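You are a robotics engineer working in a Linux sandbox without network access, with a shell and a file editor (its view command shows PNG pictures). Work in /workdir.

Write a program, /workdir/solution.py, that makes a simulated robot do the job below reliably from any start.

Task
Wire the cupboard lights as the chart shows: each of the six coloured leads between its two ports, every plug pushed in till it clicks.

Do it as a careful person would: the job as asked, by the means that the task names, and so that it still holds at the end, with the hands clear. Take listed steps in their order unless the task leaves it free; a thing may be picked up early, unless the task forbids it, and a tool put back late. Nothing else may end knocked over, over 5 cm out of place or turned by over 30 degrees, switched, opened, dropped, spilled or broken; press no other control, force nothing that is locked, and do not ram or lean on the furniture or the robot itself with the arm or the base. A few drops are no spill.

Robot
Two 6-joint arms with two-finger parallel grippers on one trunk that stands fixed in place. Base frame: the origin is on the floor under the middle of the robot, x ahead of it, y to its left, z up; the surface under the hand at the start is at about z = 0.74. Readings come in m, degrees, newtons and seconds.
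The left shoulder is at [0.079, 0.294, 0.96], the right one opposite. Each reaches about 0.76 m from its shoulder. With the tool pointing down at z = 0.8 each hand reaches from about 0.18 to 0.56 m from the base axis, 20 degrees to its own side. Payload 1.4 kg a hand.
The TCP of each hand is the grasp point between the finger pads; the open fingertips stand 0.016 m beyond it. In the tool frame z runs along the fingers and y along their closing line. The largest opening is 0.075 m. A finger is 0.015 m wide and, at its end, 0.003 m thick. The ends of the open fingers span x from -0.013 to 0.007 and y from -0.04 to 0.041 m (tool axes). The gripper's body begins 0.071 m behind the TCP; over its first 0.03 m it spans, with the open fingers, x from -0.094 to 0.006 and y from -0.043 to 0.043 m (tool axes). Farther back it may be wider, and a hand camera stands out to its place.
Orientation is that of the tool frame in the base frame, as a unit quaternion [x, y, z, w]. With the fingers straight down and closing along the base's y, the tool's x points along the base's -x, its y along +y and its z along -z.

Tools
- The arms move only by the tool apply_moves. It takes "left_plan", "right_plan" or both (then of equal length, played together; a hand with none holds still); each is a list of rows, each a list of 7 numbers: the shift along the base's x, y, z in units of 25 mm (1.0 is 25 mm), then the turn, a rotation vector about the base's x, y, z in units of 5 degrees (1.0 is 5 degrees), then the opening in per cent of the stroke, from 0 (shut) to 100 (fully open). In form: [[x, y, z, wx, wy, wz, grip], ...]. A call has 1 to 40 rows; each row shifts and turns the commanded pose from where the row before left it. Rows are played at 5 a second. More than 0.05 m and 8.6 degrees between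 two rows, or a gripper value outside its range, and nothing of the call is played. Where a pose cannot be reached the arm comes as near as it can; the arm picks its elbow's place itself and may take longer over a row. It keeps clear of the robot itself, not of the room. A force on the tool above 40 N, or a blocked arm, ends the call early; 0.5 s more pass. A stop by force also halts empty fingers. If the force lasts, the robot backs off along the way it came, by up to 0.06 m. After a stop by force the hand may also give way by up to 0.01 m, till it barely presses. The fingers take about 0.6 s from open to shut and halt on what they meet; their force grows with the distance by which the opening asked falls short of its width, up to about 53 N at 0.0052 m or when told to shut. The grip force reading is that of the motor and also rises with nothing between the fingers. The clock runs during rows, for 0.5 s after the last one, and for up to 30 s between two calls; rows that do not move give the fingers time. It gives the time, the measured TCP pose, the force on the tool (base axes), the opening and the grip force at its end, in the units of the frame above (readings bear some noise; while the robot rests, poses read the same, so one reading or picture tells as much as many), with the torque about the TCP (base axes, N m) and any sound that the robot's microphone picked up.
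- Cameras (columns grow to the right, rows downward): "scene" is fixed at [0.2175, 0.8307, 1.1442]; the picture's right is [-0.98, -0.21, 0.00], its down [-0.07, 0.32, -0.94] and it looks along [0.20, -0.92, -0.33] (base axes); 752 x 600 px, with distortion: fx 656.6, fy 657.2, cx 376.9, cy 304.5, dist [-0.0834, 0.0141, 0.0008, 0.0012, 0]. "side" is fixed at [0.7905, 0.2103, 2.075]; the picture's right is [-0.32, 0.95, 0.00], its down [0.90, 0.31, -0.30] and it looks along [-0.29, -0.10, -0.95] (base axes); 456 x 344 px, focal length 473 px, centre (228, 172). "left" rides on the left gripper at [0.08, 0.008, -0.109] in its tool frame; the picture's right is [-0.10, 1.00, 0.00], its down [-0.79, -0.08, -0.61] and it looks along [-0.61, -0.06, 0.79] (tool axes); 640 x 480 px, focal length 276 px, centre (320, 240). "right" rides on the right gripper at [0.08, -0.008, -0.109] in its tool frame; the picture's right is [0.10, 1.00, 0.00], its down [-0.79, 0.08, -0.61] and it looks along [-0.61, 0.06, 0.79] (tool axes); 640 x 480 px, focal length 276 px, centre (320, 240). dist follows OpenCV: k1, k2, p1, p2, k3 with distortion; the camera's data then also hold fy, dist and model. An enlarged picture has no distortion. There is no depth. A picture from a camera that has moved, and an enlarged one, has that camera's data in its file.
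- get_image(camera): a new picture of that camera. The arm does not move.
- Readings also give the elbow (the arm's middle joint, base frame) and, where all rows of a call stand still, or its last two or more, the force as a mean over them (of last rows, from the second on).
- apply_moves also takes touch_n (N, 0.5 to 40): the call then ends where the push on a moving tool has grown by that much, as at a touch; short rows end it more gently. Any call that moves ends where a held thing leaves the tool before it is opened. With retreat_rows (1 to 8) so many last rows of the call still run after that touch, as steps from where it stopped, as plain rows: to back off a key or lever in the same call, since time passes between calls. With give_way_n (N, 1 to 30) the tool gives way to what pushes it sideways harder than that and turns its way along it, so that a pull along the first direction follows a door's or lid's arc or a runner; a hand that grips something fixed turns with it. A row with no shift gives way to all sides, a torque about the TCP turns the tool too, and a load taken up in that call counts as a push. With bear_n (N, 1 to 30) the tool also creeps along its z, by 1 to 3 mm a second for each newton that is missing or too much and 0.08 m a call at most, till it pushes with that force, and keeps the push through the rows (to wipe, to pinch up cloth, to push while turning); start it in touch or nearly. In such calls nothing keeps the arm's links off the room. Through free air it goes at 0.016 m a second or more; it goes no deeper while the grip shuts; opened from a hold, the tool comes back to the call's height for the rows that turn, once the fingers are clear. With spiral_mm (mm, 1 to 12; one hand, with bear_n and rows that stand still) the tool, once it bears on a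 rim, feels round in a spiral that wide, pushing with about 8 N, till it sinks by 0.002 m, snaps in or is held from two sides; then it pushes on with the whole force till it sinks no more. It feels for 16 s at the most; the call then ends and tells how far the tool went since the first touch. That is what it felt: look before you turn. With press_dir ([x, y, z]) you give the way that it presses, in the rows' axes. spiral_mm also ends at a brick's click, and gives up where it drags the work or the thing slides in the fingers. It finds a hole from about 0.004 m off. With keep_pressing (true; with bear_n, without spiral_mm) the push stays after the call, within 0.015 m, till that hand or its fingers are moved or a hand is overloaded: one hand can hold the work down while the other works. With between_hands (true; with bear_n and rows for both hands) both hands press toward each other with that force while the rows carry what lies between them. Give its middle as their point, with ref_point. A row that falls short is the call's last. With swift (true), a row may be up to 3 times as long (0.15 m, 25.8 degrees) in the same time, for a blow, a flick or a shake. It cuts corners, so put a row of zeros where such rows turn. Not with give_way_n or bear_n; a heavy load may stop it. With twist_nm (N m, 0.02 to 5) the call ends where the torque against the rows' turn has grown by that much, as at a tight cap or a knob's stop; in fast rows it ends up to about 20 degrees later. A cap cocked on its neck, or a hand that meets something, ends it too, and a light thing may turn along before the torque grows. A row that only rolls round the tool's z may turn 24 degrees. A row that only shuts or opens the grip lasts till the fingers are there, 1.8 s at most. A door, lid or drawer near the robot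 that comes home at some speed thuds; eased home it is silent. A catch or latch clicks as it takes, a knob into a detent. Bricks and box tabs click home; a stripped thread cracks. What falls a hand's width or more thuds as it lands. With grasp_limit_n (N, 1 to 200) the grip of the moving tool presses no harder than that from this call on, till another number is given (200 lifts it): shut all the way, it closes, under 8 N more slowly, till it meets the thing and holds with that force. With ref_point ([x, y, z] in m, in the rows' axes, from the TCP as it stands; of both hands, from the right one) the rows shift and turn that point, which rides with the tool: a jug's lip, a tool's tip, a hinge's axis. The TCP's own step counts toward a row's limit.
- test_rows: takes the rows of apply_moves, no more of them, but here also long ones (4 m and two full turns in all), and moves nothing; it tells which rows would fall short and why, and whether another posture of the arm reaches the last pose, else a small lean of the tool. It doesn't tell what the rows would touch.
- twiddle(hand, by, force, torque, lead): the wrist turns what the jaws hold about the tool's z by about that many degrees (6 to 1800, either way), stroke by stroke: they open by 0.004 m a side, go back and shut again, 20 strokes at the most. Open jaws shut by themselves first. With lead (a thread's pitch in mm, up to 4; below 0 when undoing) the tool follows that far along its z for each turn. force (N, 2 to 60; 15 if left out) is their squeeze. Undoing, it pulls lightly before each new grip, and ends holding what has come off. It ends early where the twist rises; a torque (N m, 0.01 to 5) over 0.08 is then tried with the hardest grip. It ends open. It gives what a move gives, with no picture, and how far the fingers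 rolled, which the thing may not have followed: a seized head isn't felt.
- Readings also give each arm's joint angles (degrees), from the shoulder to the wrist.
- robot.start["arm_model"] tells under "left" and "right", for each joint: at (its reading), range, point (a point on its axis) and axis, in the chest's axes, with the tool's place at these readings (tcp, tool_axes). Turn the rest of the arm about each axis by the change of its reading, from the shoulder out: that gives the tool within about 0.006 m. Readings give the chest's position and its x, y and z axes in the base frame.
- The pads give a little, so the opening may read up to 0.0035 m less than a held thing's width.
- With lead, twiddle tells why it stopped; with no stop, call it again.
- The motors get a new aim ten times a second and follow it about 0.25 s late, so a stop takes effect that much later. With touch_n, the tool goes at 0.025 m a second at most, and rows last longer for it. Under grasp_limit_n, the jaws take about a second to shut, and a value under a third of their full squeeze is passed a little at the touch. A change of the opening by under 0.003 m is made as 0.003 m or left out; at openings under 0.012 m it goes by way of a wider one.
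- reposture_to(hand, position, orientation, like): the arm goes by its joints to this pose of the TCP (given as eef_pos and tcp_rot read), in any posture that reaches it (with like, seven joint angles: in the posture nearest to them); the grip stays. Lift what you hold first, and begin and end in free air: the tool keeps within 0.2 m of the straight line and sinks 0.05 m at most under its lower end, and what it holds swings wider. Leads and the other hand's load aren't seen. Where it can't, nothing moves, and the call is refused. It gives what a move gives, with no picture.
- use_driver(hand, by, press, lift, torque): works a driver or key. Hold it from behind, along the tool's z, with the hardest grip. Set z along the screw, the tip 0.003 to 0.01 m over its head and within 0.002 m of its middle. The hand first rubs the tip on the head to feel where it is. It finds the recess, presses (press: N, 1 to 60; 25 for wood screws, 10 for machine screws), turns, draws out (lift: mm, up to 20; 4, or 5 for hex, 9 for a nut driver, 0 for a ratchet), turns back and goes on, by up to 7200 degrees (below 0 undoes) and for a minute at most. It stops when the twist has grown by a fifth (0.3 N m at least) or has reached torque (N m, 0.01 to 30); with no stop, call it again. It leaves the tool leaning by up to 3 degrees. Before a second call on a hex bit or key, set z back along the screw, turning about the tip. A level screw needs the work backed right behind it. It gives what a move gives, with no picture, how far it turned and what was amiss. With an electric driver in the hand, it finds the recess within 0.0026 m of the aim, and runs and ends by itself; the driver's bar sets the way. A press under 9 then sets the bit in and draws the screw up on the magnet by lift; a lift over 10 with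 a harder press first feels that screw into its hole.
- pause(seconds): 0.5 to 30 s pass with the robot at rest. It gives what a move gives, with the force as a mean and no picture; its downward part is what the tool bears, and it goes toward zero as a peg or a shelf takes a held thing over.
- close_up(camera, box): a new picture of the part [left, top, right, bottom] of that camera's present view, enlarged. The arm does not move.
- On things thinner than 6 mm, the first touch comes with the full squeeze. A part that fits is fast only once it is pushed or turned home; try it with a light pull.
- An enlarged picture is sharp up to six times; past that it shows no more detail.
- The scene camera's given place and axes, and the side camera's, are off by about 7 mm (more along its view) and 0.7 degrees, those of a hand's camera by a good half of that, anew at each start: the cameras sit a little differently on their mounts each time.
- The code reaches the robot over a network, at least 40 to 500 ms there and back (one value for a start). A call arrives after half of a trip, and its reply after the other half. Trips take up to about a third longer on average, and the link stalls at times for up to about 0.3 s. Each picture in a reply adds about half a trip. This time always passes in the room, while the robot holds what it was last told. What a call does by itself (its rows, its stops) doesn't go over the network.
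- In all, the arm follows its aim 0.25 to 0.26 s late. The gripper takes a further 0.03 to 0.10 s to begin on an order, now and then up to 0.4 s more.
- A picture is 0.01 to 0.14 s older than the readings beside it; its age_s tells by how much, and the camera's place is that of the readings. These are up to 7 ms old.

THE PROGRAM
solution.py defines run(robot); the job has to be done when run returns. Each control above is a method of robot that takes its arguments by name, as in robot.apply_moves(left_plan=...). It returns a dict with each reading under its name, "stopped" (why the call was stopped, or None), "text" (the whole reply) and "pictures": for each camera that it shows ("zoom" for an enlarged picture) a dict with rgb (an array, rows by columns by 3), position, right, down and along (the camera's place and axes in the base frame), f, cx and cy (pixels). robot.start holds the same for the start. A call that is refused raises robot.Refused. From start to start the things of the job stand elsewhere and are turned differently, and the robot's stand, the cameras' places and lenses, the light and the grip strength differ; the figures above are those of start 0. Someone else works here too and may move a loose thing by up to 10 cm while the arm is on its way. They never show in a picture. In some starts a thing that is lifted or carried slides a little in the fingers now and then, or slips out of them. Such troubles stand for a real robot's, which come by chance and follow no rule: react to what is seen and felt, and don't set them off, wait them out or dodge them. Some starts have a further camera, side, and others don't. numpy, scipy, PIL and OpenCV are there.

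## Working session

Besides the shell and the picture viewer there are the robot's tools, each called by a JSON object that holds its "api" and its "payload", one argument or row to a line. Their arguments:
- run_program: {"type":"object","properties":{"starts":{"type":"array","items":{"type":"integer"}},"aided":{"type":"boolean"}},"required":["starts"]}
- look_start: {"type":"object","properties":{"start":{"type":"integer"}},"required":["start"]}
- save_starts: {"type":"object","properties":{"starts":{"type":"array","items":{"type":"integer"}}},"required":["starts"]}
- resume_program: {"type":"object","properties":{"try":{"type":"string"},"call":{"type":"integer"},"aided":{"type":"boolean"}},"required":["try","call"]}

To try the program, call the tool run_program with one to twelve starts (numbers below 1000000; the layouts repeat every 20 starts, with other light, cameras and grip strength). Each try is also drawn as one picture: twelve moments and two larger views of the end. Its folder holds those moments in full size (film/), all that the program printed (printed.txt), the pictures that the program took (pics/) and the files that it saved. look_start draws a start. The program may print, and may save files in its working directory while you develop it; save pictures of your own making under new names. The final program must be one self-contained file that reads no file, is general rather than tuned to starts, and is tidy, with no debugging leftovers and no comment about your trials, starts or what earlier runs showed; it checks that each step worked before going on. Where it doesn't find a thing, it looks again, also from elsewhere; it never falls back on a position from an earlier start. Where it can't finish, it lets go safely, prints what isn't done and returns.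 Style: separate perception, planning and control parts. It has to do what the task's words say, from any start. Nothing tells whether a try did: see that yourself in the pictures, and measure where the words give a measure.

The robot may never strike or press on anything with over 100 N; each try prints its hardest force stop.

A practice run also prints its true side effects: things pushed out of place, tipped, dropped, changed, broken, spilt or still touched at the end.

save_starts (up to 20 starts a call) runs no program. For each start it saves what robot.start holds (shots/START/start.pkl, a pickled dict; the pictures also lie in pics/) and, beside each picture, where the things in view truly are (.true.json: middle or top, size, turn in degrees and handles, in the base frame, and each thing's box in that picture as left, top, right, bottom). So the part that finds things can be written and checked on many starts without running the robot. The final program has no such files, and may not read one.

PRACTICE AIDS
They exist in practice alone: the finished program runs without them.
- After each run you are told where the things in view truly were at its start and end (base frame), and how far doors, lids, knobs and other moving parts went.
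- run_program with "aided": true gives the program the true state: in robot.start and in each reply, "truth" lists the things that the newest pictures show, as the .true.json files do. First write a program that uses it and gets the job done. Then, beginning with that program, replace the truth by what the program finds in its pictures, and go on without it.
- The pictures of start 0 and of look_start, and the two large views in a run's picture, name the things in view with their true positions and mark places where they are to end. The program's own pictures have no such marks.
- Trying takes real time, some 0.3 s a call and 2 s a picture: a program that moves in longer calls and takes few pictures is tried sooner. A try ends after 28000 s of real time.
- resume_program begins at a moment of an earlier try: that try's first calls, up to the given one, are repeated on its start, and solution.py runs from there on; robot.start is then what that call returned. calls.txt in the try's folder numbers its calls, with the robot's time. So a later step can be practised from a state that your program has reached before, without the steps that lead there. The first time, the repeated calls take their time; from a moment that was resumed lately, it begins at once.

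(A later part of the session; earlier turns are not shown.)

```bash
cd /workdir; for r in runs/014*; do echo == $r; grep -E "RESULT|NOTE|PICK|hold err" $r/log.txt | sed 's/np.float64//g; s/[()]//g; s/RESULT //; s/  */ /g' | cut -c1-170; done
```

```text
== runs/014_start0
[25] NOTE contact 6 35 -9.1 -8.3
[30] NOTE contact 6 28 -12.7 -11.5
[35] NOTE contact 10 35 -10.6 -9.4
[40] PICK green 6 0.017560244
[48] hold err [0.9 0.8 0.5] gap 0.012 fr [0.2 0.7 0.4 0.7 0.2 0.3] sag [-0.1 -0.1 -0.1 -0.1 -0. -0. ]
[67] base snap 25 F [-24.2, -2.5, 7.8] m [ 5.5 -1. 0.5] rest 11.4 slip -0.0 [7.9, 9.2, 10.4, 11.3, 11.8, 12.8, 13.1, 13.6, 17.7]
[92] dp+3 snap 27 F [-24.6, -1.5, 10.7] m [ 7.1 -1.3 0.3] rest 11.5 slip 0.0 [8.9, 10.2, 10.8, 11.6, 12.3, 12.9, 13.2, 13.5, 14.3, 17.7]
[116] dp-3 snap 25 F [-21.4, -0.8, 6.8] m [ 5.7 -1.8 0.5] rest 11.2 slip 0.0 [8.0, 9.1, 9.8, 10.9, 11.6, 12.3, 12.7, 14.2, 17.1]
[123] dp-3 setback stopped in row 4 right hand: the force on the tool passed its limit at 40 N the readings are from after the stop; the commanded pose is now the measure
[144] dy+ FAIL 29 F [-18.2, 2.2, 5.2] m [5.8 2.1 4.4] rest 3.1 slip 0.1 [7.2, 7.9, 8.4, 9.2, 9.5, 9.8, 9.9, 10.1, 9.9, 10.0, 9.8]
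[163] dy- snap 25 F [-20.0, 1.2, 9.8] m [ 6.5 -1.4 0.3] rest 11.4 slip 0.1 [8.6, 10.0, 10.7, 11.4, 12.7, 13.4, 13.6, 15.6, 17.4]
[183] wob setback stopped in row 9 right hand: the arm was blocked; the commanded pose is now the measured one
[204] down0 FAIL 29 F [-16.3, 4.2, 5.7] m [7.1 2.7 6.7] rest 5.1 slip 0.0 [8.9, 9.5, 10.0, 10.7, 11.0, 11.1, 11.2, 11.4, 11.1, 11.1, 11.1]
[223] down0 snap 25 F [-21.1, 0.0, 8.0] m [ 7.4 -0.9 1.2] rest 12.2 slip 0.1 [9.2, 10.8, 11.9, 12.7, 13.1, 13.5, 14.5, 15.7, 18.5]
[240] wob setback stopped in row 9 right hand: the arm was blocked; the commanded pose is now the measured one
[260] dy- snap 27 F [-20.8, 1.6, 8.9] m [ 9.8 -2.9 1.1] rest 14.4 slip 0.1 [12.0, 13.2, 14.3, 15.4, 16.0, 16.5, 17.2, 17.5, 18.1, 20.5]
[286] dy+ FAIL 29 F [-24.8, 0.9, 12.3] m [10. -1.6 0.7] rest 10.8 slip 0.1 [12.2, 13.3, 14.1, 14.7, 15.7, 15.9, 16.7, 16.9, 16.8, 17.2, 17.3]
[307] dp-3 snap 25 F [-21.0, 0.7, 6.1] m [ 9.1 -0.3 0.7] rest 14.1 slip 0.0 [11.2, 12.4, 13.2, 13.8, 15.1, 15.6, 15.9, 16.9, 20.2]
[332] dp+3 FAIL 29 F [-22.0, 2.2, 11.7] m [ 9.1 -0.9 -0.3] rest 10.6 slip 2.5 [11.3, 12.7, 13.2, 13.6, 14.3, 14.8, 15.4, 15.9, 16.4, 16.6, 17.1]
[354] base snap 25 F [-22.0, -1.2, 5.6] m [ 9. -0.9 0.7] rest 14.1 slip 0.0 [11.4, 12.3, 13.0, 13.9, 14.7, 15.5, 16.8, 17.5, 20.0]
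== runs/014_start11
[25] NOTE contact 6 35 -8.4 -7.0
[30] NOTE contact 6 28 -12.1 -10.5
[35] NOTE contact 10 35 -10.8 -9.3
[39] PICK purple 8 0.06652236
[47] hold err [-0.1 -1.1 0.7] gap 0.0121 fr [0.2 0.7 0.5 0.5 0.3 0.3] sag [ 0. -0.1 -0.2 0.1 0. -0.1]
[61] base snap 15 F [-12.1, -0.2, -0.9] m [ 6.7 -1.8 1.2] rest 12.5 slip 0.1 [9.6, 11.5, 12.8, 16.7]
[79] dp+3 snap 19 F [-15.0, -1.2, 0.5] m [ 8.3 -2.3 0.9] rest 13.0 slip 0.0 [11.0, 11.9, 12.7, 13.2, 14.1, 16.9]
[95] dp-3 snap 15 F [-12.6, -1.2, -0.2] m [ 7.2 -2.1 0.7] rest 12.4 slip 0.1 [9.3, 11.5, 13.5, 16.2]
[102] dp-3 setback stopped in row 3 right hand: the force on the tool passed its limit at 40 N the readings are from after the stop; the commanded pose is now the measure
[116] dy+ snap 15 F [-13.3, -1.1, -0.9] m [ 7.7 -2.9 0.6] rest 12.8 slip 0.0 [11.0, 11.7, 12.9, 16.9]
[132] dy- snap 15 F [-13.5, -0.1, -1.9] m [ 7. -1.4 0.7] rest 12.2 slip 0.0 [9.9, 11.4, 12.6, 16.3]
[149] wob snap 11 F [-6.0, 2.9, -1.2] m [ 6.6 -0.7 1. ] rest 11.2 slip 0.1 [11.1, 14.1]
[164] down0 setback stopped in row 4 right hand: the arm was blocked; the commanded pose is now the measured one
[177] down0 setback stopped in row 4 right hand: the arm was blocked; the commanded pose is now the measured one
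[188] wob setback stopped in row 9 right hand: the arm was blocked; the commanded pose is now the measured one
[202] dy- snap 15 F [-12.4, -1.4, -0.6] m [ 7.2 -2.2 1.2] rest 11.9 slip 0.1 [10.3, 11.6, 13.0, 16.5]
[221] dy+ snap 15 F [-13.1, -0.6, -1.0] m [ 6.8 -2.4 1.2] rest 12.0 slip 0.0 [9.7, 11.0, 11.8, 16.2]
[236] dp-3 snap 15 F [-12.7, -1.4, -1.7] m [ 6.2 -1.4 1. ] rest 10.2 slip 0.0 [9.0, 10.1, 11.2, 14.1]
[256] dp+3 snap 15 F [-11.6, -0.4, -1.7] m [ 4.9 -0.9 0.5] rest 10.9 slip 0.0 [8.8, 10.3, 11.6, 14.8]
[272] base snap 15 F [-11.7, -1.3, -0.9] m [ 6. -2.1 0.9] rest 11.5 slip 0.0 [9.1, 10.4, 11.6, 15.2]
== runs/014_start3
[25] NOTE contact 6 35 -9.6 -8.5
[30] NOTE contact 6 28 -13.3 -11.8
[35] NOTE contact 10 35 -10.6 -9.8
[40] PICK green 6 0.07097697
[48] hold err [1.2 0.4 1.1] gap 0.0121 fr [0.2 0.6 0.5 0.3 0.3 0.3] sag [-0. -0.1 -0.2 0.1 0. -0. ]
[64] base snap 19 F [-17.6, -0.7, 4.7] m [ 4.8 -1.2 1. ] rest 10.8 slip 0.0 [6.6, 8.0, 8.8, 9.7, 12.4, 14.6]
[83] dp+3 snap 19 F [-17.9, -0.6, 2.6] m [ 2.9 -1.2 -0.4] rest 10.2 slip 0.0 [6.8, 8.3, 9.8, 10.3, 12.4, 14.7]
[105] dp-3 snap 25 F [-22.5, -0.7, 9.6] m [ 4.3 -1.9 0.8] rest 9.5 slip 0.0 [6.9, 8.0, 8.4, 9.4, 9.9, 10.4, 10.8, 12.7, 14.2]
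[112] dp-3 setback stopped in row 3 right hand: the force on the tool passed its limit at 40 N the readings are from after the stop; the commanded pose is now the measure
[128] dy+ snap 19 F [-17.0, -0.6, 4.0] m [ 4.9 -2.4 0.5] rest 11.2 slip 0.1 [7.9, 9.1, 10.1, 10.8, 12.0, 15.4]
[147] dy- snap 19 F [-15.1, 0.6, 2.3] m [ 5.7 -2.3 0.8] rest 10.4 slip 0.0 [7.9, 9.0, 10.5, 11.4, 11.8, 14.4]
[164] wob setback stopped in row 9 right hand: the arm was blocked; the commanded pose is now the measured one
[185] down0 FAIL 29 F [-23.4, 0.2, 12.8] m [ 9.8 -1.8 1.3] rest 10.6 slip -0.0 [11.4, 12.0, 12.4, 13.0, 13.2, 14.8, 15.0, 15.2, 15.4, 15.6, 15.6]
[204] down0 snap 19 F [-15.7, -0.9, -0.9] m [ 3.6 -1.3 0.9] rest 7.4 slip -0.0 [5.3, 7.0, 8.4, 9.1, 9.5, 12.2]
[219] wob setback stopped in row 9 right hand: the arm was blocked; the commanded pose is now the measured one
[237] dy- snap 23 F [-18.8, -0.5, 4.0] m [2.6 0. 3.8] rest 10.1 slip -0.0 [3.8, 4.2, 4.5, 5.2, 5.6, 5.7, 11.2, 14.5]
[244] dy- setback stopped in row 3 right hand: the force on the tool passed its limit at 40 N the readings are from after the stop; the commanded pose is now the measured
[261] dy+ snap 21 F [-15.3, 0.1, 2.7] m [ 4.3 -2.2 2.1] rest 10.2 slip -0.0 [6.7, 8.3, 9.0, 10.0, 10.9, 12.2, 14.8]
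[283] dp-3 snap 27 F [-22.5, -0.3, 8.3] m [ 2.7 -1.8 1.4] rest 9.1 slip 0.0 [5.2, 6.4, 7.6, 8.3, 9.2, 9.5, 9.8, 10.2, 10.9, 13.7]
[290] dp-3 setback stopped in row 2 right hand: the force on the tool passed its limit at 40 N the readings are from after the stop; the commanded pose is now the measure
[308] dp+3 snap 23 F [-21.6, 0.0, 5.4] m [ 4.3 -2.1 1.5] rest 10.0 slip 0.0 [7.4, 8.3, 9.3, 10.0, 10.8, 11.1, 11.7, 14.7]
[328] base snap 21 F [-18.0, 0.5, 2.9] m [ 4.8 -1. 1.6] rest 10.5 slip 0.0 [6.6, 8.1, 9.3, 10.0, 10.7, 12.4, 14.8]
== runs/014_start5
[25] NOTE contact 6 35 -10.0 -8.8
[30] NOTE contact 6 28 -13.9 -12.7
[35] NOTE contact 10 35 -9.9 -9.0
[39] PICK purple 8 0.05548638
[47] hold err [-0. 1.2 0.4] gap 0.0122 fr [0.3 0.8 0.4 0.5 0.3 0.5] sag [-0.1 0. -0.1 -0.3 -0. -0.1]
[67] base snap 27 F [-22.9, -0.2, 11.9] m [ 3.3 -0.3 1.2] rest 11.0 slip 0.0 [5.7, 6.7, 7.9, 8.7, 9.1, 9.4, 10.0, 10.3, 10.9, 14.8]
[91] dp+3 snap 27 F [-24.3, 0.7, 18.0] m [ 3.2 -0.9 1.1] rest 10.5 slip -4.1 [5.4, 6.6, 8.0, 9.0, 9.1, 9.4, 9.8, 10.1, 10.6, 14.2]
[116] dp-3 FAIL 29 F [-24.8, -0.3, 17.5] m [ 1.3 -0.4 1.3] rest 3.5 slip -0.1 [3.6, 5.0, 5.7, 6.3, 6.7, 6.7, 6.8, 7.1, 7.3, 7.4, 7.5]
[139] dy+ FAIL 29 F [-26.2, 0.6, 17.4] m [ 0.3 -1.7 0.7] rest 3.0 slip -0.1 [2.5, 3.6, 5.1, 6.1, 6.4, 6.7, 6.7, 6.8, 6.8, 7.0, 7.1]
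[163] dy- FAIL 29 F [-26.7, -0.1, 18.0] m [ 1.9 -1.3 1.2] rest 4.5 slip -3.3 [3.7, 5.3, 6.0, 6.7, 6.9, 7.4, 7.8, 8.1, 8.3, 8.4, 8.7]
[180] wob setback stopped in row 9 right hand: the arm was blocked; the commanded pose is now the measured one
[201] down0 FAIL 29 F [-25.4, -0.4, 19.2] m [ 1.6 -0.5 2.2] rest 3.2 slip -0.1 [3.3, 3.8, 5.1, 5.6, 6.0, 6.1, 6.3, 7.1, 7.1, 7.2, 7.5]
[225] down0 FAIL 27 F [-24.4, -0.9, 17.2] m [ 0.2 -1.9 1.7] rest 2.3 slip -0.1 [2.2, 3.3, 4.0, 4.8, 5.6, 6.3, 6.3, 6.4, 6.4, 6.5]
[241] wob setback stopped in row 9 right hand: the arm was blocked; the commanded pose is now the measured one
[262] dy- FAIL 29 F [-23.7, -1.7, 18.7] m [ 3.4 -0.3 2.4] rest 4.0 slip -3.0 [5.0, 5.6, 6.1, 6.5, 6.6, 7.0, 7.6, 7.7, 8.0, 8.4, 8.9]
[287] dy+ FAIL 29 F [-23.0, -0.9, 18.8] m [ 0.8 -0.7 1.5] rest 3.0 slip -0.0 [2.9, 4.1, 4.6, 5.6, 6.4, 7.1, 7.1, 7.3, 7.3, 7.8, 8.2]
[309] dp-3 FAIL 25 F [-22.9, 0.2, 13.9] m [ 0. -0.7 1.6] rest 1.9 slip -0.1 [2.7, 4.1, 4.9, 5.3, 5.6, 5.7, 5.8, 5.9, 6.0]
[331] dp+3 snap 25 F [-21.0, 0.3, 13.4] m [ 0.8 -0.9 1.4] rest 7.8 slip -0.1 [2.9, 4.1, 5.1, 5.9, 6.3, 6.5, 6.9, 7.3, 12.0]
[356] base FAIL 27 F [-19.4, 0.9, 16.6] m [ 0.2 -0.6 1.3] rest 2.3 slip -0.1 [2.5, 3.6, 5.2, 5.8, 5.9, 6.0, 6.1, 6.2, 6.3, 6.7]
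== runs/014_start6
[25] NOTE contact 6 35 -9.8 -8.3
[30] NOTE contact 6 28 -13.3 -11.9
[35] NOTE contact 10 35 -10.6 -9.4
[39] PICK green 6 0.008084238
[47] hold err [ 0.7 -0.1 0.4] gap 0.0121 fr [0.2 0.7 0.4 0.5 0.3 0.3] sag [-0. -0.1 -0.2 0. -0. 0. ]
[64] base snap 21 F [-16.3, -0.1, 3.8] m [ 4.4 -1.6 0.5] rest 9.0 slip 0.0 [7.2, 7.7, 8.8, 9.4, 10.5, 11.2, 13.4]
[84] dp+3 snap 21 F [-19.1, -1.5, 4.9] m [ 4.2 -1.3 0.9] rest 9.7 slip -0.0 [5.6, 7.5, 8.1, 9.2, 10.4, 11.8, 14.2]
[108] dp-3 snap 29 F [-23.7, 0.4, 13.9] m [ 3.7 -1.3 0.6] rest 9.4 slip -2.7 [6.2, 7.3, 8.3, 9.1, 9.6, 10.1, 10.3, 10.6, 10.9, 11.7, 14.2]
[131] dy+ snap 21 F [-15.8, 0.9, 5.0] m [ 4.5 -1.3 0.6] rest 10.3 slip 0.1 [6.9, 8.5, 9.5, 10.3, 11.5, 11.8, 15.2]
[151] dy- snap 21 F [-19.2, -0.9, 5.4] m [ 4.7 -1.2 0.5] rest 10.4 slip -0.0 [6.7, 8.0, 9.0, 9.9, 11.2, 11.3, 15.0]
[158] dy- setback stopped in row 3 right hand: the force on the tool passed its limit at 40 N the readings are from after the stop; the commanded pose is now the measured
[170] wob setback stopped in row 9 right hand: the arm was blocked; the commanded pose is now the measured one
[191] down0 FAIL 29 F [-17.3, 0.7, 4.9] m [4.4 1. 1.9] rest 2.7 slip -0.0 [5.9, 6.3, 6.9, 7.4, 7.4, 7.3, 7.4, 7.5, 7.4, 7.4, 7.4]
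[208] down0 snap 21 F [-17.0, 0.2, 4.3] m [ 4.2 -0.8 0.8] rest 9.4 slip 0.0 [6.4, 8.1, 9.1, 9.5, 10.1, 11.8, 14.0]
[223] wob setback stopped in row 9 right hand: the arm was blocked; the commanded pose is now the measured one
[240] dy- snap 21 F [-15.5, 0.1, 4.5] m [ 3.4 -2.1 1.7] rest 8.8 slip -0.1 [5.8, 7.0, 7.8, 8.4, 9.2, 10.2, 13.3]
[247] dy- setback stopped in row 3 right hand: the force on the tool passed its limit at 40 N the readings are from after the stop; the commanded pose is now the measured
[268] dy+ FAIL 29 F [-23.3, 1.0, 15.6] m [ 8.9 -2.6 2. ] rest 9.4 slip -0.0 [10.7, 10.9, 11.7, 12.1, 12.5, 12.7, 14.2, 14.3, 14.4, 14.4, 14.5]
[284] dp-3 setback stopped in row 4 right hand: the arm was blocked; the commanded pose is now the measured one
[298] dp+3 setback stopped in row 4 right hand: the arm was blocked; the commanded pose is now the measured one
[311] base setback stopped in row 4 right hand: the arm was blocked; the commanded pose is now the measured one
== runs/014_start8
[25] NOTE contact 6 35 -9.1 -8.0
[30] NOTE contact 6 28 -13.1 -12.2
[35] NOTE contact 10 35 -10.3 -9.2
[40] PICK yellow 10 0.010747194
[49] hold err [-0.7 1.4 1.4] gap 0.0122 fr [0.2 0.7 0.5 0.5 0.2 0.3] sag [ 0. -0. 0. -0.4 -0. 0. ]
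[64] base snap 17 F [-15.8, 0.1, 2.3] m [ 4.9 -0.8 0.9] rest 11.4 slip 0.0 [6.7, 8.7, 9.9, 11.6, 14.4]
[80] dp+3 snap 17 F [-14.6, 0.1, 1.1] m [ 3.7 -0.4 0.9] rest 9.7 slip -0.1 [6.6, 7.8, 8.2, 8.8, 12.8]
[103] dp-3 FAIL 29 F [-25.8, -0.9, 16.1] m [ 2.4 -0.2 0.9] rest 5.0 slip -0.0 [4.0, 5.9, 6.5, 7.4, 7.7, 8.1, 8.2, 8.4, 8.5, 8.5, 8.6]
[120] dy+ snap 15 F [-14.3, 0.5, 0.0] m [ 3.2 -0.6 1.6] rest 8.9 slip -3.8 [5.0, 6.8, 8.7, 11.8]
[139] dy- snap 19 F [-15.4, -0.9, 5.3] m [ 1.8 -0.3 1.7] rest 7.5 slip -0.1 [3.2, 5.3, 6.6, 7.3, 7.5, 11.1]
[157] wob setback stopped in row 9 right hand: the arm was blocked; the commanded pose is now the measured one
[178] down0 FAIL 29 F [-25.7, 0.4, 19.5] m [ 5. -0.4 2.6] rest 7.3 slip -0.1 [6.6, 7.1, 7.6, 9.3, 10.6, 10.8, 10.9, 11.0, 11.3, 11.2, 11.4]
[198] down0 snap 19 F [-14.7, 0.4, 5.2] m [ 0. -0.8 2.1] rest 6.0 slip -0.1 [3.0, 4.6, 5.1, 5.2, 7.3, 9.3]
[216] wob setback stopped in row 9 right hand: the arm was blocked; the commanded pose is now the measured one
[234] dy- FAIL 23 F [-19.6, -0.6, 10.0] m [-0.2 -0. 2.7] rest 1.9 slip -0.1 [2.2, 3.6, 4.1, 5.3, 5.3, 5.4, 5.5, 5.6]
[256] dy+ snap 25 F [-20.0, 0.5, 14.7] m [ 1.4 -0.6 1.6] rest 7.0 slip -3.9 [4.2, 5.3, 6.2, 7.2, 7.2, 7.3, 7.4, 8.5, 10.6]
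[280] dp-3 FAIL 23 F [-20.0, -0.1, 11.0] m [ 0.8 -0.1 1.4] rest 2.0 slip -0.1 [2.8, 3.9, 4.4, 5.2, 5.6, 5.6, 5.7, 5.8]
[297] dp+3 snap 17 F [-15.2, -0.8, 3.3] m [ 0.6 -0.8 2.3] rest 7.2 slip -0.1 [3.0, 4.8, 6.2, 7.0, 10.5]
[319] base FAIL 25 F [-18.7, 0.4, 13.6] m [-0.3 -0.5 1.9] rest 2.4 slip -0.1 [2.6, 4.2, 4.9, 5.4, 5.6, 5.6, 5.7, 5.8, 5.9]
```

```bash
cd /workdir && ls && wc -l src/*.py && cat build.sh && ls runs 2>/dev/null | tail -20
```

```text
__pycache__
an1.py
an2.py
an3.py
an8.py
an9.py
ba.py
build.sh
dev.py
dev_tail.py
exp_common.py
fits.py
geo.py
geo2.py
kin.py
lib0.py
mont.py
overs.py
pics
plot.py
runs
shots
solution.py
src
src_old_2243
start0
summ.py
t_back.py
t_black.py
t_black2.py
t_cal.py
t_cal2.py
t_clut.py
t_cord.py
t_dims.py
t_grey.py
t_h.py
t_hand.py
t_id.py
t_id2.py
t_model.py
t_plan.py
t_plug.py
t_tilt.py
tail_exp.py
v
   53 src/00_head.py
  149 src/10_geometry.py
  112 src/20_ports.py
  288 src/30_plugs.py
   40 src/35_fingers.py
  106 src/40_calib.py
  217 src/50_plan.py
  160 src/60_control.py
  245 src/65_skills.py
  210 src/70_job.py
 1580 total
#!/bin/bash
cd /workdir
if [ "$1" = final ]; then cat src/[0-9]*.py > solution.py; else cat src/[0-9]*.py dev_tail.py > solution.py; fi
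python -m py_compile solution.py && wc -l solution.py
009_start0
009_start3
010_start3
011_start0
011_start3
011_start5
011_start6
012_start0
012_start5
012_start6
013_start0
013_start3
013_start5
013_start6
014_start0
014_start11
014_start3
014_start5
014_start6
014_start8
```

```bash
cd /workdir && cat src/00_head.py src/10_geometry.py src/50_plan.py
```

```text
"""Wire the cupboard lights: plug each of six leads into the two ports that the chart gives.

All work is done in the *board frame*: origin on the table under the first port, x into
the devices, y to the left along their fronts, z up. Each arm is calibrated against the
row of ports, so that its hand camera and fingertips are known in that frame.

Parts: the kit and the hand, geometry, perception, calibration, planning, control, the job.
"""
import functools
import itertools
from dataclasses import dataclass

import cv2
import numpy as np
from scipy import ndimage
from scipy.spatial import ConvexHull
from scipy.spatial.transform import Rotation

# --------------------------------------------------------------------------------------
# The kit and the hand (metres, degrees)
# --------------------------------------------------------------------------------------
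PORT_NAMES = ("SENSOR OUT", "DRIVER OUT", "DIMMER SENSOR", "DIMMER IN", "DIMMER OUT",
              "SPLITTER IN", "SPLITTER A", "SPLITTER B", "SPLITTER C",
              "SPOT A", "SPOT B", "SPOT C")
PORT_HEIGHT = 0.0355
PORTS = np.array([[0.0, -0.001 * s, PORT_HEIGHT]
                  for s in (0, 80, 160, 200, 240, 305, 349, 385, 421, 493, 561, 629)])
CHART = {"black": (0, 2), "red": (1, 3), "blue": (4, 5),
         "green": (6, 9), "yellow": (7, 10), "purple": (8, 11)}
LEAD_OF_PORT = {port: colour for colour, ports in CHART.items() for port in ports}
HOLE_RADIUS = [0.002 if LEAD_OF_PORT[port] == "black" else 0.003 for port in range(len(PORTS))]
COLLAR_RADIUS = 0.0052
BASE_PLATE_X, BASE_PLATE_HEIGHT, DEVICE_HEIGHT, CHART_X = -0.013, 0.013, 0.065, 0.06
TABLE_Z, STAND_X, STAND_Z = 0.74, 0.15, 0.89      # base frame; the robot's own stand ends at this x and z
BOARD_GUESS = (0.52, 0.29, TABLE_Z)     # a board before the robot, in the base frame; where the search begins

STROKE = 0.075
FINGER_APEX = np.array([0.0045, 0.0017, 0.016])   # tool frame; y counts outward from the pad
FINGER_HULL = np.array([[0.005, 0.0, 0.016], [0.005, 0.003, 0.016], [0.0, 0.0, 0.016], [0.0, 0.003, 0.016],
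                        [0.006, 0.0, -0.065], [0.006, 0.026, -0.06], [-0.06, 0.0, -0.065], [-0.06, 0.02, -0.065]])
HAND_BODY_HULL = np.array(list(itertools.product((0.006, -0.094), (-0.075, 0.075), (-0.065, -0.1))))
CAMERA_HULL = np.array([[x, y, z] for x, z in ((0.097, -0.096), (0.111, -0.114), (0.063, -0.122), (0.077, -0.14))
                        for y in (-0.032, 0.032)])

BODY_LENGTH, BODY_WIDTH, BODY_ROUNDING = 0.028, 0.0127, 0.0023
SLEEVE_LENGTH, SLEEVE_RADII = 0.010, (0.0043, 0.0028)
CORD_LENGTH, CORD_RADIUS = 0.36, 0.0018
PIN_LENGTH = {colour: 0.014 if colour == "black" else 0.010 for colour in CHART}
PIN_RADIUS = {colour: 0.00175 if colour == "black" else 0.00275 for colour in CHART}
# log(red / green) and log(blue / green) of each lead, less those of the table top
CHROMA = {"red": (0.96, 0.19), "blue": (-0.6, 0.87), "green": (-0.8, -0.26),
          "purple": (0.36, 1.0), "yellow": (0.05, -0.93), "black": (-0.14, 0.3)}
LEAST_RATING = {colour: 0.4 if colour == "black" else 0.5 for colour in CHART}     # for a match to count as a plug


# --------------------------------------------------------------------------------------
# Geometry
# --------------------------------------------------------------------------------------
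def unit(v):
    return v / np.linalg.norm(v, axis=-1, keepdims=True)


def skew(v):
    """Cross-product matrices of one or more vectors."""
    return np.cross(np.eye(3), np.asarray(v)[..., None, :])


def turn(rotvec):
    return cv2.Rodrigues(np.asarray(rotvec, float))[0]


def rotvec_of(matrix):
    return Rotation.from_matrix(matrix).as_rotvec()


def heading(yaw, dip=0.0):
    """Axes whose x points along this yaw, and below the level by this dip."""
    return turn([0, 0, np.radians(yaw)]) @ turn([0, np.radians(dip), 0])


def tool_axes(yaw, pitch):
    """Tool axes with the fingers pitched forward from straight down, toward this yaw."""
    return heading(yaw, -pitch) @ np.diag([-1.0, 1.0, -1.0])


def steps_for(twist, step):
    """Into how many rows a motion must be cut."""
    return int(max(np.linalg.norm(twist[:3]) / step, np.linalg.norm(twist[3:]) / np.radians(7))) + 1


@dataclass
class Pose:
    R: np.ndarray
    p: np.ndarray

    def __matmul__(self, other):
        return Pose(self.R @ other.R, self.R @ other.p + self.p)

    def __call__(self, points):
        return np.asarray(points) @ self.R.T + self.p

    def inverse(self):
        return Pose(self.R.T, -self.R.T @ self.p)

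    def shifted(self, shift):
        return Pose(self.R, self.p + shift)

    def nudged(self, twist):
        """Shifted by twist[:3] and turned about its own origin by twist[3:]."""
        return Pose(turn(twist[3:]) @ self.R, self.p + twist[:3])

    def twist_to(self, other):
        return np.r_[other.p - self.p, rotvec_of(other.R @ self.R.T)]

    @property
    def yaw(self):
        return float(np.degrees(np.arctan2(self.R[1, 0], self.R[0, 0])))


class Chain:
    """Kinematics of one arm, in the base frame."""
    JOINTS = [0, 1, 3, 4, 5, 6]

    def __init__(self, start, side):
        model, chest = start["arm_model"][side], np.array(start["chest position"])
        self.home = np.radians(model["at"])[self.JOINTS]
        self.limits = np.radians(model["range"])[self.JOINTS]
        self.points = np.array(model["point"])[self.JOINTS] + chest
        self.axes = unit(np.array(model["axis"])[self.JOINTS])
        self.tool = Pose(turn(rotvec_of(np.array(model["tool_axes"]).T)), model["tcp"] + chest)

    def forward(self, q):
        """The tool's pose and its Jacobian (shift over turn)."""
        link, axes, points = Pose(np.eye(3), np.zeros(3)), [], []
        for axis, point, angle in zip(self.axes, self.points, q - self.home):
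            axes.append(link.R @ axis)
            points.append(link(point))
            rotation = turn(axis * angle)
            link = link @ Pose(rotation, point - rotation @ point)
        tool = link @ self.tool
        return tool, np.vstack([np.cross(axes, tool.p - np.array(points)).T, np.transpose(axes)])

    def inverse(self, pose, q):
        """The joint angles near q that come closest to a pose."""
        for _ in range(40):
            tool, jacobian = self.forward(q)
            step = np.linalg.solve(jacobian.T @ jacobian + 1e-6 * np.eye(6),
                                   jacobian.T @ tool.twist_to(pose))
            size = np.abs(step).max()
            q = q + step * min(1.0, 0.3 / max(size, 1e-9))
            if size < 1e-6:
                break
        return q

    def reaches(self, pose, q, margin=np.radians(3)):
        inside = np.all((q > self.limits[:, 0] + margin) & (q < self.limits[:, 1] - margin))
        return bool(inside and np.abs(self.forward(q)[0].twist_to(pose)).max() < 1e-3)


@dataclass
class View:
    """A hand camera's picture, the joint readings beside it, and the camera's pose."""
    rgb: np.ndarray
    f: float
    centre: np.ndarray
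    q: np.ndarray
    pose: Pose

    def project(self, points):
        local = (points - self.pose.p) @ self.pose.R
        return local[..., :2] / np.maximum(local[..., 2:], 1e-3) * self.f + self.centre

    def rays(self, pixels):
        flat = (pixels - self.centre) / self.f
        return np.concatenate([flat, np.ones_like(flat[..., :1])], -1) @ self.pose.R.T

    def on_plane(self, pixels, axis, level):
        """Where the pixels' rays meet the plane on which this coordinate has this level."""
        rays = self.rays(pixels)
        return self.pose.p + rays * ((level - self.pose.p[axis]) / rays[..., axis])[..., None]

    def covers(self, pixels, margin=0):
        size = np.array(self.rgb.shape[1::-1])
        return np.all((pixels > margin) & (pixels < size - margin), axis=-1)

    def pixel_jacobian(self, points):
        """How the points' pixels change with a nudge of the camera's pose."""
        offset = points - self.pose.p
        local = offset @ self.pose.R
        lens = np.zeros((len(points), 2, 3))
        lens[:, 0, 0] = lens[:, 1, 1] = self.f / local[:, 2]
        lens[:, :, 2] = -self.f * local[:, :2] / local[:, 2:] ** 2
        lens = lens @ self.pose.R.T
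        return np.concatenate([-lens, lens @ skew(offset)], axis=2).reshape(-1, 6)


def sample(image, pixels, outside=None):
    """An image's values at a 2-D array of pixel positions."""
    at = (pixels - 0.5).astype(np.float32)
    if outside is None:
        return cv2.remap(image, at, None, cv2.INTER_LINEAR, borderMode=cv2.BORDER_REPLICATE)
    return cv2.remap(image, at, None, cv2.INTER_LINEAR, borderValue=(outside,) * 4)


# --------------------------------------------------------------------------------------
# Planning: poses and the order of work
# --------------------------------------------------------------------------------------
GRASP_PITCH = 35.0      # the fingers' front edges then stand upright, clear of the devices
PAD_TIP, FINGER_HEEL = np.array([0.002, 0.0, 0.016]), np.array([0.007, 0.0, 0.016])


def at_height(pose, height):
    return pose.shifted([0, 0, height - pose.p[2]])


def wrapped(angle):
    return (angle + 180) % 360 - 180


def pinch_pose(point, yaw=0.0, pitch=GRASP_PITCH):
    """The tool's pose with the fingertips on either side of a point, and down to its height."""
    axes = tool_axes(yaw, pitch)
    return Pose(axes, point - np.r_[axes[:2] @ PAD_TIP, axes[2] @ FINGER_HEEL])


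def plug_grasp(along=-0.006):
    """The tool's pose in the frame of a plug that it holds for pushing in."""
    return pinch_pose(np.array([along, 0, -BODY_WIDTH / 2]))


def held_in(tool, plug):
    """How a plug sits in the tool's frame once the fingers have shut on it: centred and square."""
    held, across = tool.inverse() @ plug, np.array([0.0, 1.0, 0.0])
    ahead = unit(held.R[:, 0] * [1, 0, 1])
    return Pose(np.c_[ahead, across, np.cross(ahead, across)], held.p * [1, 0, 1])


def overview_pose(x, y):
    """The tool's pose from which its camera sees the table from this point onward."""
    return Pose(tool_axes(0, 0), np.array([x + 0.095, y, 0.16]))


def viewpoint(plugs):
    """The point from which onward to see these plugs between the open fingers."""
    places = np.array([plug.p for plug in plugs])
    return np.clip(places[:, 0].min() - 0.11, -0.33, -0.2), places[:, 1].mean()


def spiral(radius, pitch=0.0015):
    """Offsets in the plane of the devices' fronts, winding out from the middle and back in."""
    turns = np.arange(1, 8 * (round(radius / pitch) + 1) + 1) / 8
    radii = np.minimum(pitch * turns, radius * (turns[-1] - turns))
    return radii[:, None] * np.c_[0 * turns, np.cos(2 * np.pi * turns), np.sin(2 * np.pi * turns)]


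def loop_of(colour):
    """Points of the loop in which a lead will lie once both its plugs are in."""
    left, right = (PORTS[port, 1] for port in CHART[colour])
    depth = 0.215 - 0.28 * (left - right)
    angles = np.linspace(0, np.pi, 120)
    across, along = np.sign(np.cos(angles)) * np.abs(np.cos(angles)) ** 0.7, np.sin(angles) ** 0.7
    return np.c_[-depth * along, (left + right) / 2 + (left - right) / 2 * across]


def next_lead(lying, seated, setbacks):
    """The lead to go on with: one that is half done, else the first of the order in which
    the finished loops cover the fewest plugs that still lie about. A lead that gives much
    trouble waits for the others."""
    todo = [colour for colour, ports in CHART.items() if not seated.issuperset(ports)]
    if not todo:
        return None
    fewest = min(setbacks[colour] // 6 for colour in todo)
    fresh = [colour for colour in todo if setbacks[colour] // 6 == fewest]
    for colour in fresh:
        if seated.intersection(CHART[colour]):
            return colour
    covering = {(a, b): sum(np.exp(-(np.linalg.norm(loop_of(a) - plug.p[:2], axis=1).min() / 0.022) ** 2)
                            for plug in lying[b])
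                for a, b in itertools.permutations(todo, 2)}
    orders = [order for order in itertools.permutations(todo) if order[0] in fresh]
    return min(orders, key=lambda order: sum(covering[pair] for pair in itertools.combinations(order, 2)))[0]


def plug_choices(colour, plugs, seated):
    """A (plug, port) for each loose plug. It is best to begin with the plug whose way leads
    off from the other one, which else is dragged along."""
    ports = [port for port in CHART[colour] if port not in seated]
    if len(plugs) < 2:
        return [(plug, min(ports, key=lambda port: abs(PORTS[port, 1] - plug.p[1]))) for plug in plugs]
    left, right = sorted(plugs, key=lambda plug: -plug.p[1])
    choices = [(left, ports[0]), (right, ports[1])]
    return choices if right.p[1] - PORTS[ports[0], 1] < PORTS[ports[1], 1] - left.p[1] else choices[::-1]


# --------------------------------------------------------------------------------------
# Planning: where to take hold
# --------------------------------------------------------------------------------------
def grid(xs, ys, zs):
    return np.stack(np.meshgrid(xs, ys, zs), -1).reshape(-1, 3)


ROW_SPAN = np.arange(-0.70, 0.07, 0.004)
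BOARD_POINTS = np.vstack([grid(BASE_PLATE_X, ROW_SPAN, np.linspace(0.002, BASE_PLATE_HEIGHT, 3)),
                          grid(0.0, ROW_SPAN, np.linspace(BASE_PLATE_HEIGHT, DEVICE_HEIGHT, 5)),
                          grid(CHART_X, ROW_SPAN[::5], np.arange(0.08, 0.2, 0.02))])
STAND_POINTS = grid(STAND_X, np.arange(-0.5, 0.5, 0.02), np.arange(TABLE_Z, STAND_Z + 0.01, 0.015))     # base frame
PLUG_SURFACE = np.vstack([circle(x, 0.008 if abs(x) < BODY_LENGTH / 2 + 0.001 else 0.0035, 12)
                          for x in np.linspace(-0.024, 0.024, 25)])
PLUG_SURFACE[:, 1:] = np.clip(PLUG_SURFACE[:, 1:], -BODY_WIDTH / 2, BODY_WIDTH / 2)
SEATED_SURFACE = np.vstack([PLUG_SURFACE, grid(np.arange(-0.044, -0.024, 0.002), [-0.002, 0.002], 0.0)])
ABOVE_PLUG = ConvexHull(grid([-0.03, 0.026], [-0.006, 0.006], [0.012, 0.08])).equations
AROUND_PLUG = ConvexHull(PLUG_SURFACE).equations


@functools.lru_cache
def hand_planes(opening):
    """The bounding planes of each part of the hand, in the tool frame."""
    fingers = [(FINGER_HULL + [0, opening / 2, 0]) * [1, side, 1] for side in (-1, 1)]
    return [ConvexHull(part).equations for part in (*fingers, HAND_BODY_HULL, CAMERA_HULL)]


def clearance(points, pose, *hulls):
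    """How far these points keep from convex hulls at a pose, at the least."""
    local = pose.inverse()(points)
    local = local[np.linalg.norm(local, axis=1) < 0.19]
    return min((local @ planes[:, :3].T + planes[:, 3]).max(1).min(initial=1.0) for planes in hulls)


@dataclass
class Pinch:
    """A way to take hold of a lead: the tool's pose in the frame of its plug, and the opening."""
    pose: Pose
    opening: float
    cost: float
    most_turn: float = 180.0    # by how much the plug can be turned with this hold


class Surroundings:
    """What is near a loose plug: solid things as points, and the other cords as a map."""

    def __init__(self, table, colour, others, seated, board):
        self.table, self.clutter = table, np.maximum(table.clutter(colour), np.float32(0.3) * ~table.seen)
        self.fixed = np.vstack([BOARD_POINTS, board.inverse()(STAND_POINTS)]
                               + [seated_plug(port)(SEATED_SURFACE) for port in seated])
        self.solids = np.vstack([self.fixed] + [plug(PLUG_SURFACE) for plug in others])
        self.anchors = [seated_plug(port)([SLEEVE_END, 0, 0]) for port in CHART[colour] if port in seated]

    def cords_at(self, points):
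        return self.table.at(self.clutter, self.table.flat(points))

    def hindrance(self, tool, opening, width):
        """How much is in the way of fingers that come down and shut on something this wide;
        from 1 on, it is too much."""
        room = min(clearance(self.solids, tool.shifted([0, 0, height]), *hand_planes(opening))
                   for height in np.arange(0, 0.045, 0.011))
        across = np.arange(width / 2 + 0.002, opening / 2 + 0.0035, 0.001)
        swept = tool(grid(np.linspace(-0.003, 0.006, 5), np.r_[-across, across], PAD_TIP[2]))
        cords = self.cords_at(np.c_[swept[:, :2], np.full(len(swept), CORD_RADIUS)]).max()
        over_cords = tool(FINGER_HEEL)[2] > 2 * CORD_RADIUS
        return max(ramp(room, 0.005, 0.001), (0.9 if over_cords else 2.0) * cords)

    def grasps(self, plug):
        """The ways to lift a plug so that it can be pushed in, the best first."""
        if clearance(self.fixed, plug, ABOVE_PLUG) < 0.001:
            return []
        found = []
        for along, opening in itertools.product((-0.006, -0.004, -0.009), (0.026, 0.021)):
            hindrance = self.hindrance(plug @ plug_grasp(along), opening, BODY_WIDTH)
            if hindrance < 1:
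                found.append(Pinch(plug_grasp(along), opening, hindrance + 30 * abs(along + 0.006) - 30 * opening))
        return sorted(found, key=lambda pinch: pinch.cost)

    def holds(self, plug, cord, plug_seen):
        """The ways to take hold of a plug or its cord so as to drag it, the best first."""
        places = []     # the fingertips' place, yaw, width of what they take, cost, most turn
        if plug_seen:
            for along, tips in itertools.product((-0.008, 0.0, 0.008), (0.0, 0.005)):
                places.append((plug([along, 0, tips - BODY_WIDTH / 2]), plug.yaw, BODY_WIDTH, 20 * tips, 180))
            places.append((plug([SLEEVE_END + 0.005, 0, -BODY_WIDTH / 2]), plug.yaw, 0.008, 0.2, 90))
        for index in range(2 if plug_seen else 6, min(len(cord) - 1, 30), 2):
            x, y = cord[index - 1] - cord[index + 1]
            places.append((np.r_[cord[index], -0.0005], np.degrees(np.arctan2(y, x)), 2 * CORD_RADIUS,
                           0.4 + 0.03 * index, 30))
        found = []
        for (point, yaw, width, cost, most_turn), pitch, flip in itertools.product(places, (35, 18, 0), (0, 180)):
            tool, opening = pinch_pose(point, yaw + flip, pitch), width + 0.011
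            if abs(wrapped(yaw + flip)) <= 105:
                hindrance = self.hindrance(tool, opening, width)
                if hindrance < 1:
                    found.append(Pinch(plug.inverse() @ tool, opening, cost + hindrance + (flip - pitch) / 500, most_turn))
        return sorted(found, key=lambda pinch: pinch.cost)

    def free_spots(self, plug, port):
        """Other places for a plug, where it can well be taken, the best first."""
        rated = []
        for x, aside, yaw in itertools.product(np.arange(-0.15, -0.07, 0.015), np.arange(-0.09, 0.091, 0.015),
                                               range(-60, 61, 20)):
            spot = lying_plug(x, plug.p[1] + aside, yaw)
            sleeve, way = spot([SLEEVE_END, 0, 0]), np.linalg.norm(spot.p - plug.p)
            taut = any(np.linalg.norm(sleeve - anchor) > 0.68 * CORD_LENGTH for anchor in self.anchors)
            if way > 0.025 and not taut and PORTS[-1, 1] - 0.02 < spot.p[1] < 0.02:
                cords = self.cords_at(spot(grid(np.arange(-0.02, 0.021, 0.004), np.arange(-0.02, 0.021, 0.004), -0.004)))
                rated.append((5 * cords.mean() + 0.5 * cords.max() + 2 * way + 3 * abs(x + 0.11) + abs(yaw) / 300
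                              + 2 * abs(spot.p[1] - PORTS[port, 1]), spot))
        return [spot for _, spot in sorted(rated, key=lambda item: item[0])]

    def drag_path(self, plug, pinch, spot):
        """The tool's way that slides a plug to a spot and then turns it, or None if it is barred."""
        angle = np.clip(wrapped(spot.yaw - plug.yaw), -pinch.most_turn, pinch.most_turn)
        start = wrapped((plug @ pinch.pose).yaw + 180)
        angle = np.clip(start + angle, -80, 80) - start
        slid = [plug.shifted(share * (spot.p - plug.p)) for share in np.linspace(0.2, 1, 5)]
        turned = [lying_plug(*spot.p[:2], plug.yaw + share * angle) for share in np.linspace(0.25, 1, 4)]
        least = min(0.002, clearance(self.fixed, plug, AROUND_PLUG))
        for pose in slid + turned:
            if (clearance(self.fixed, pose @ pinch.pose, *hand_planes(pinch.opening)) < 0.002
                    or clearance(self.fixed, pose, AROUND_PLUG) < least):
                return None
        return [pose @ pinch.pose for pose in slid[-1:] + turned[1::2]]
```

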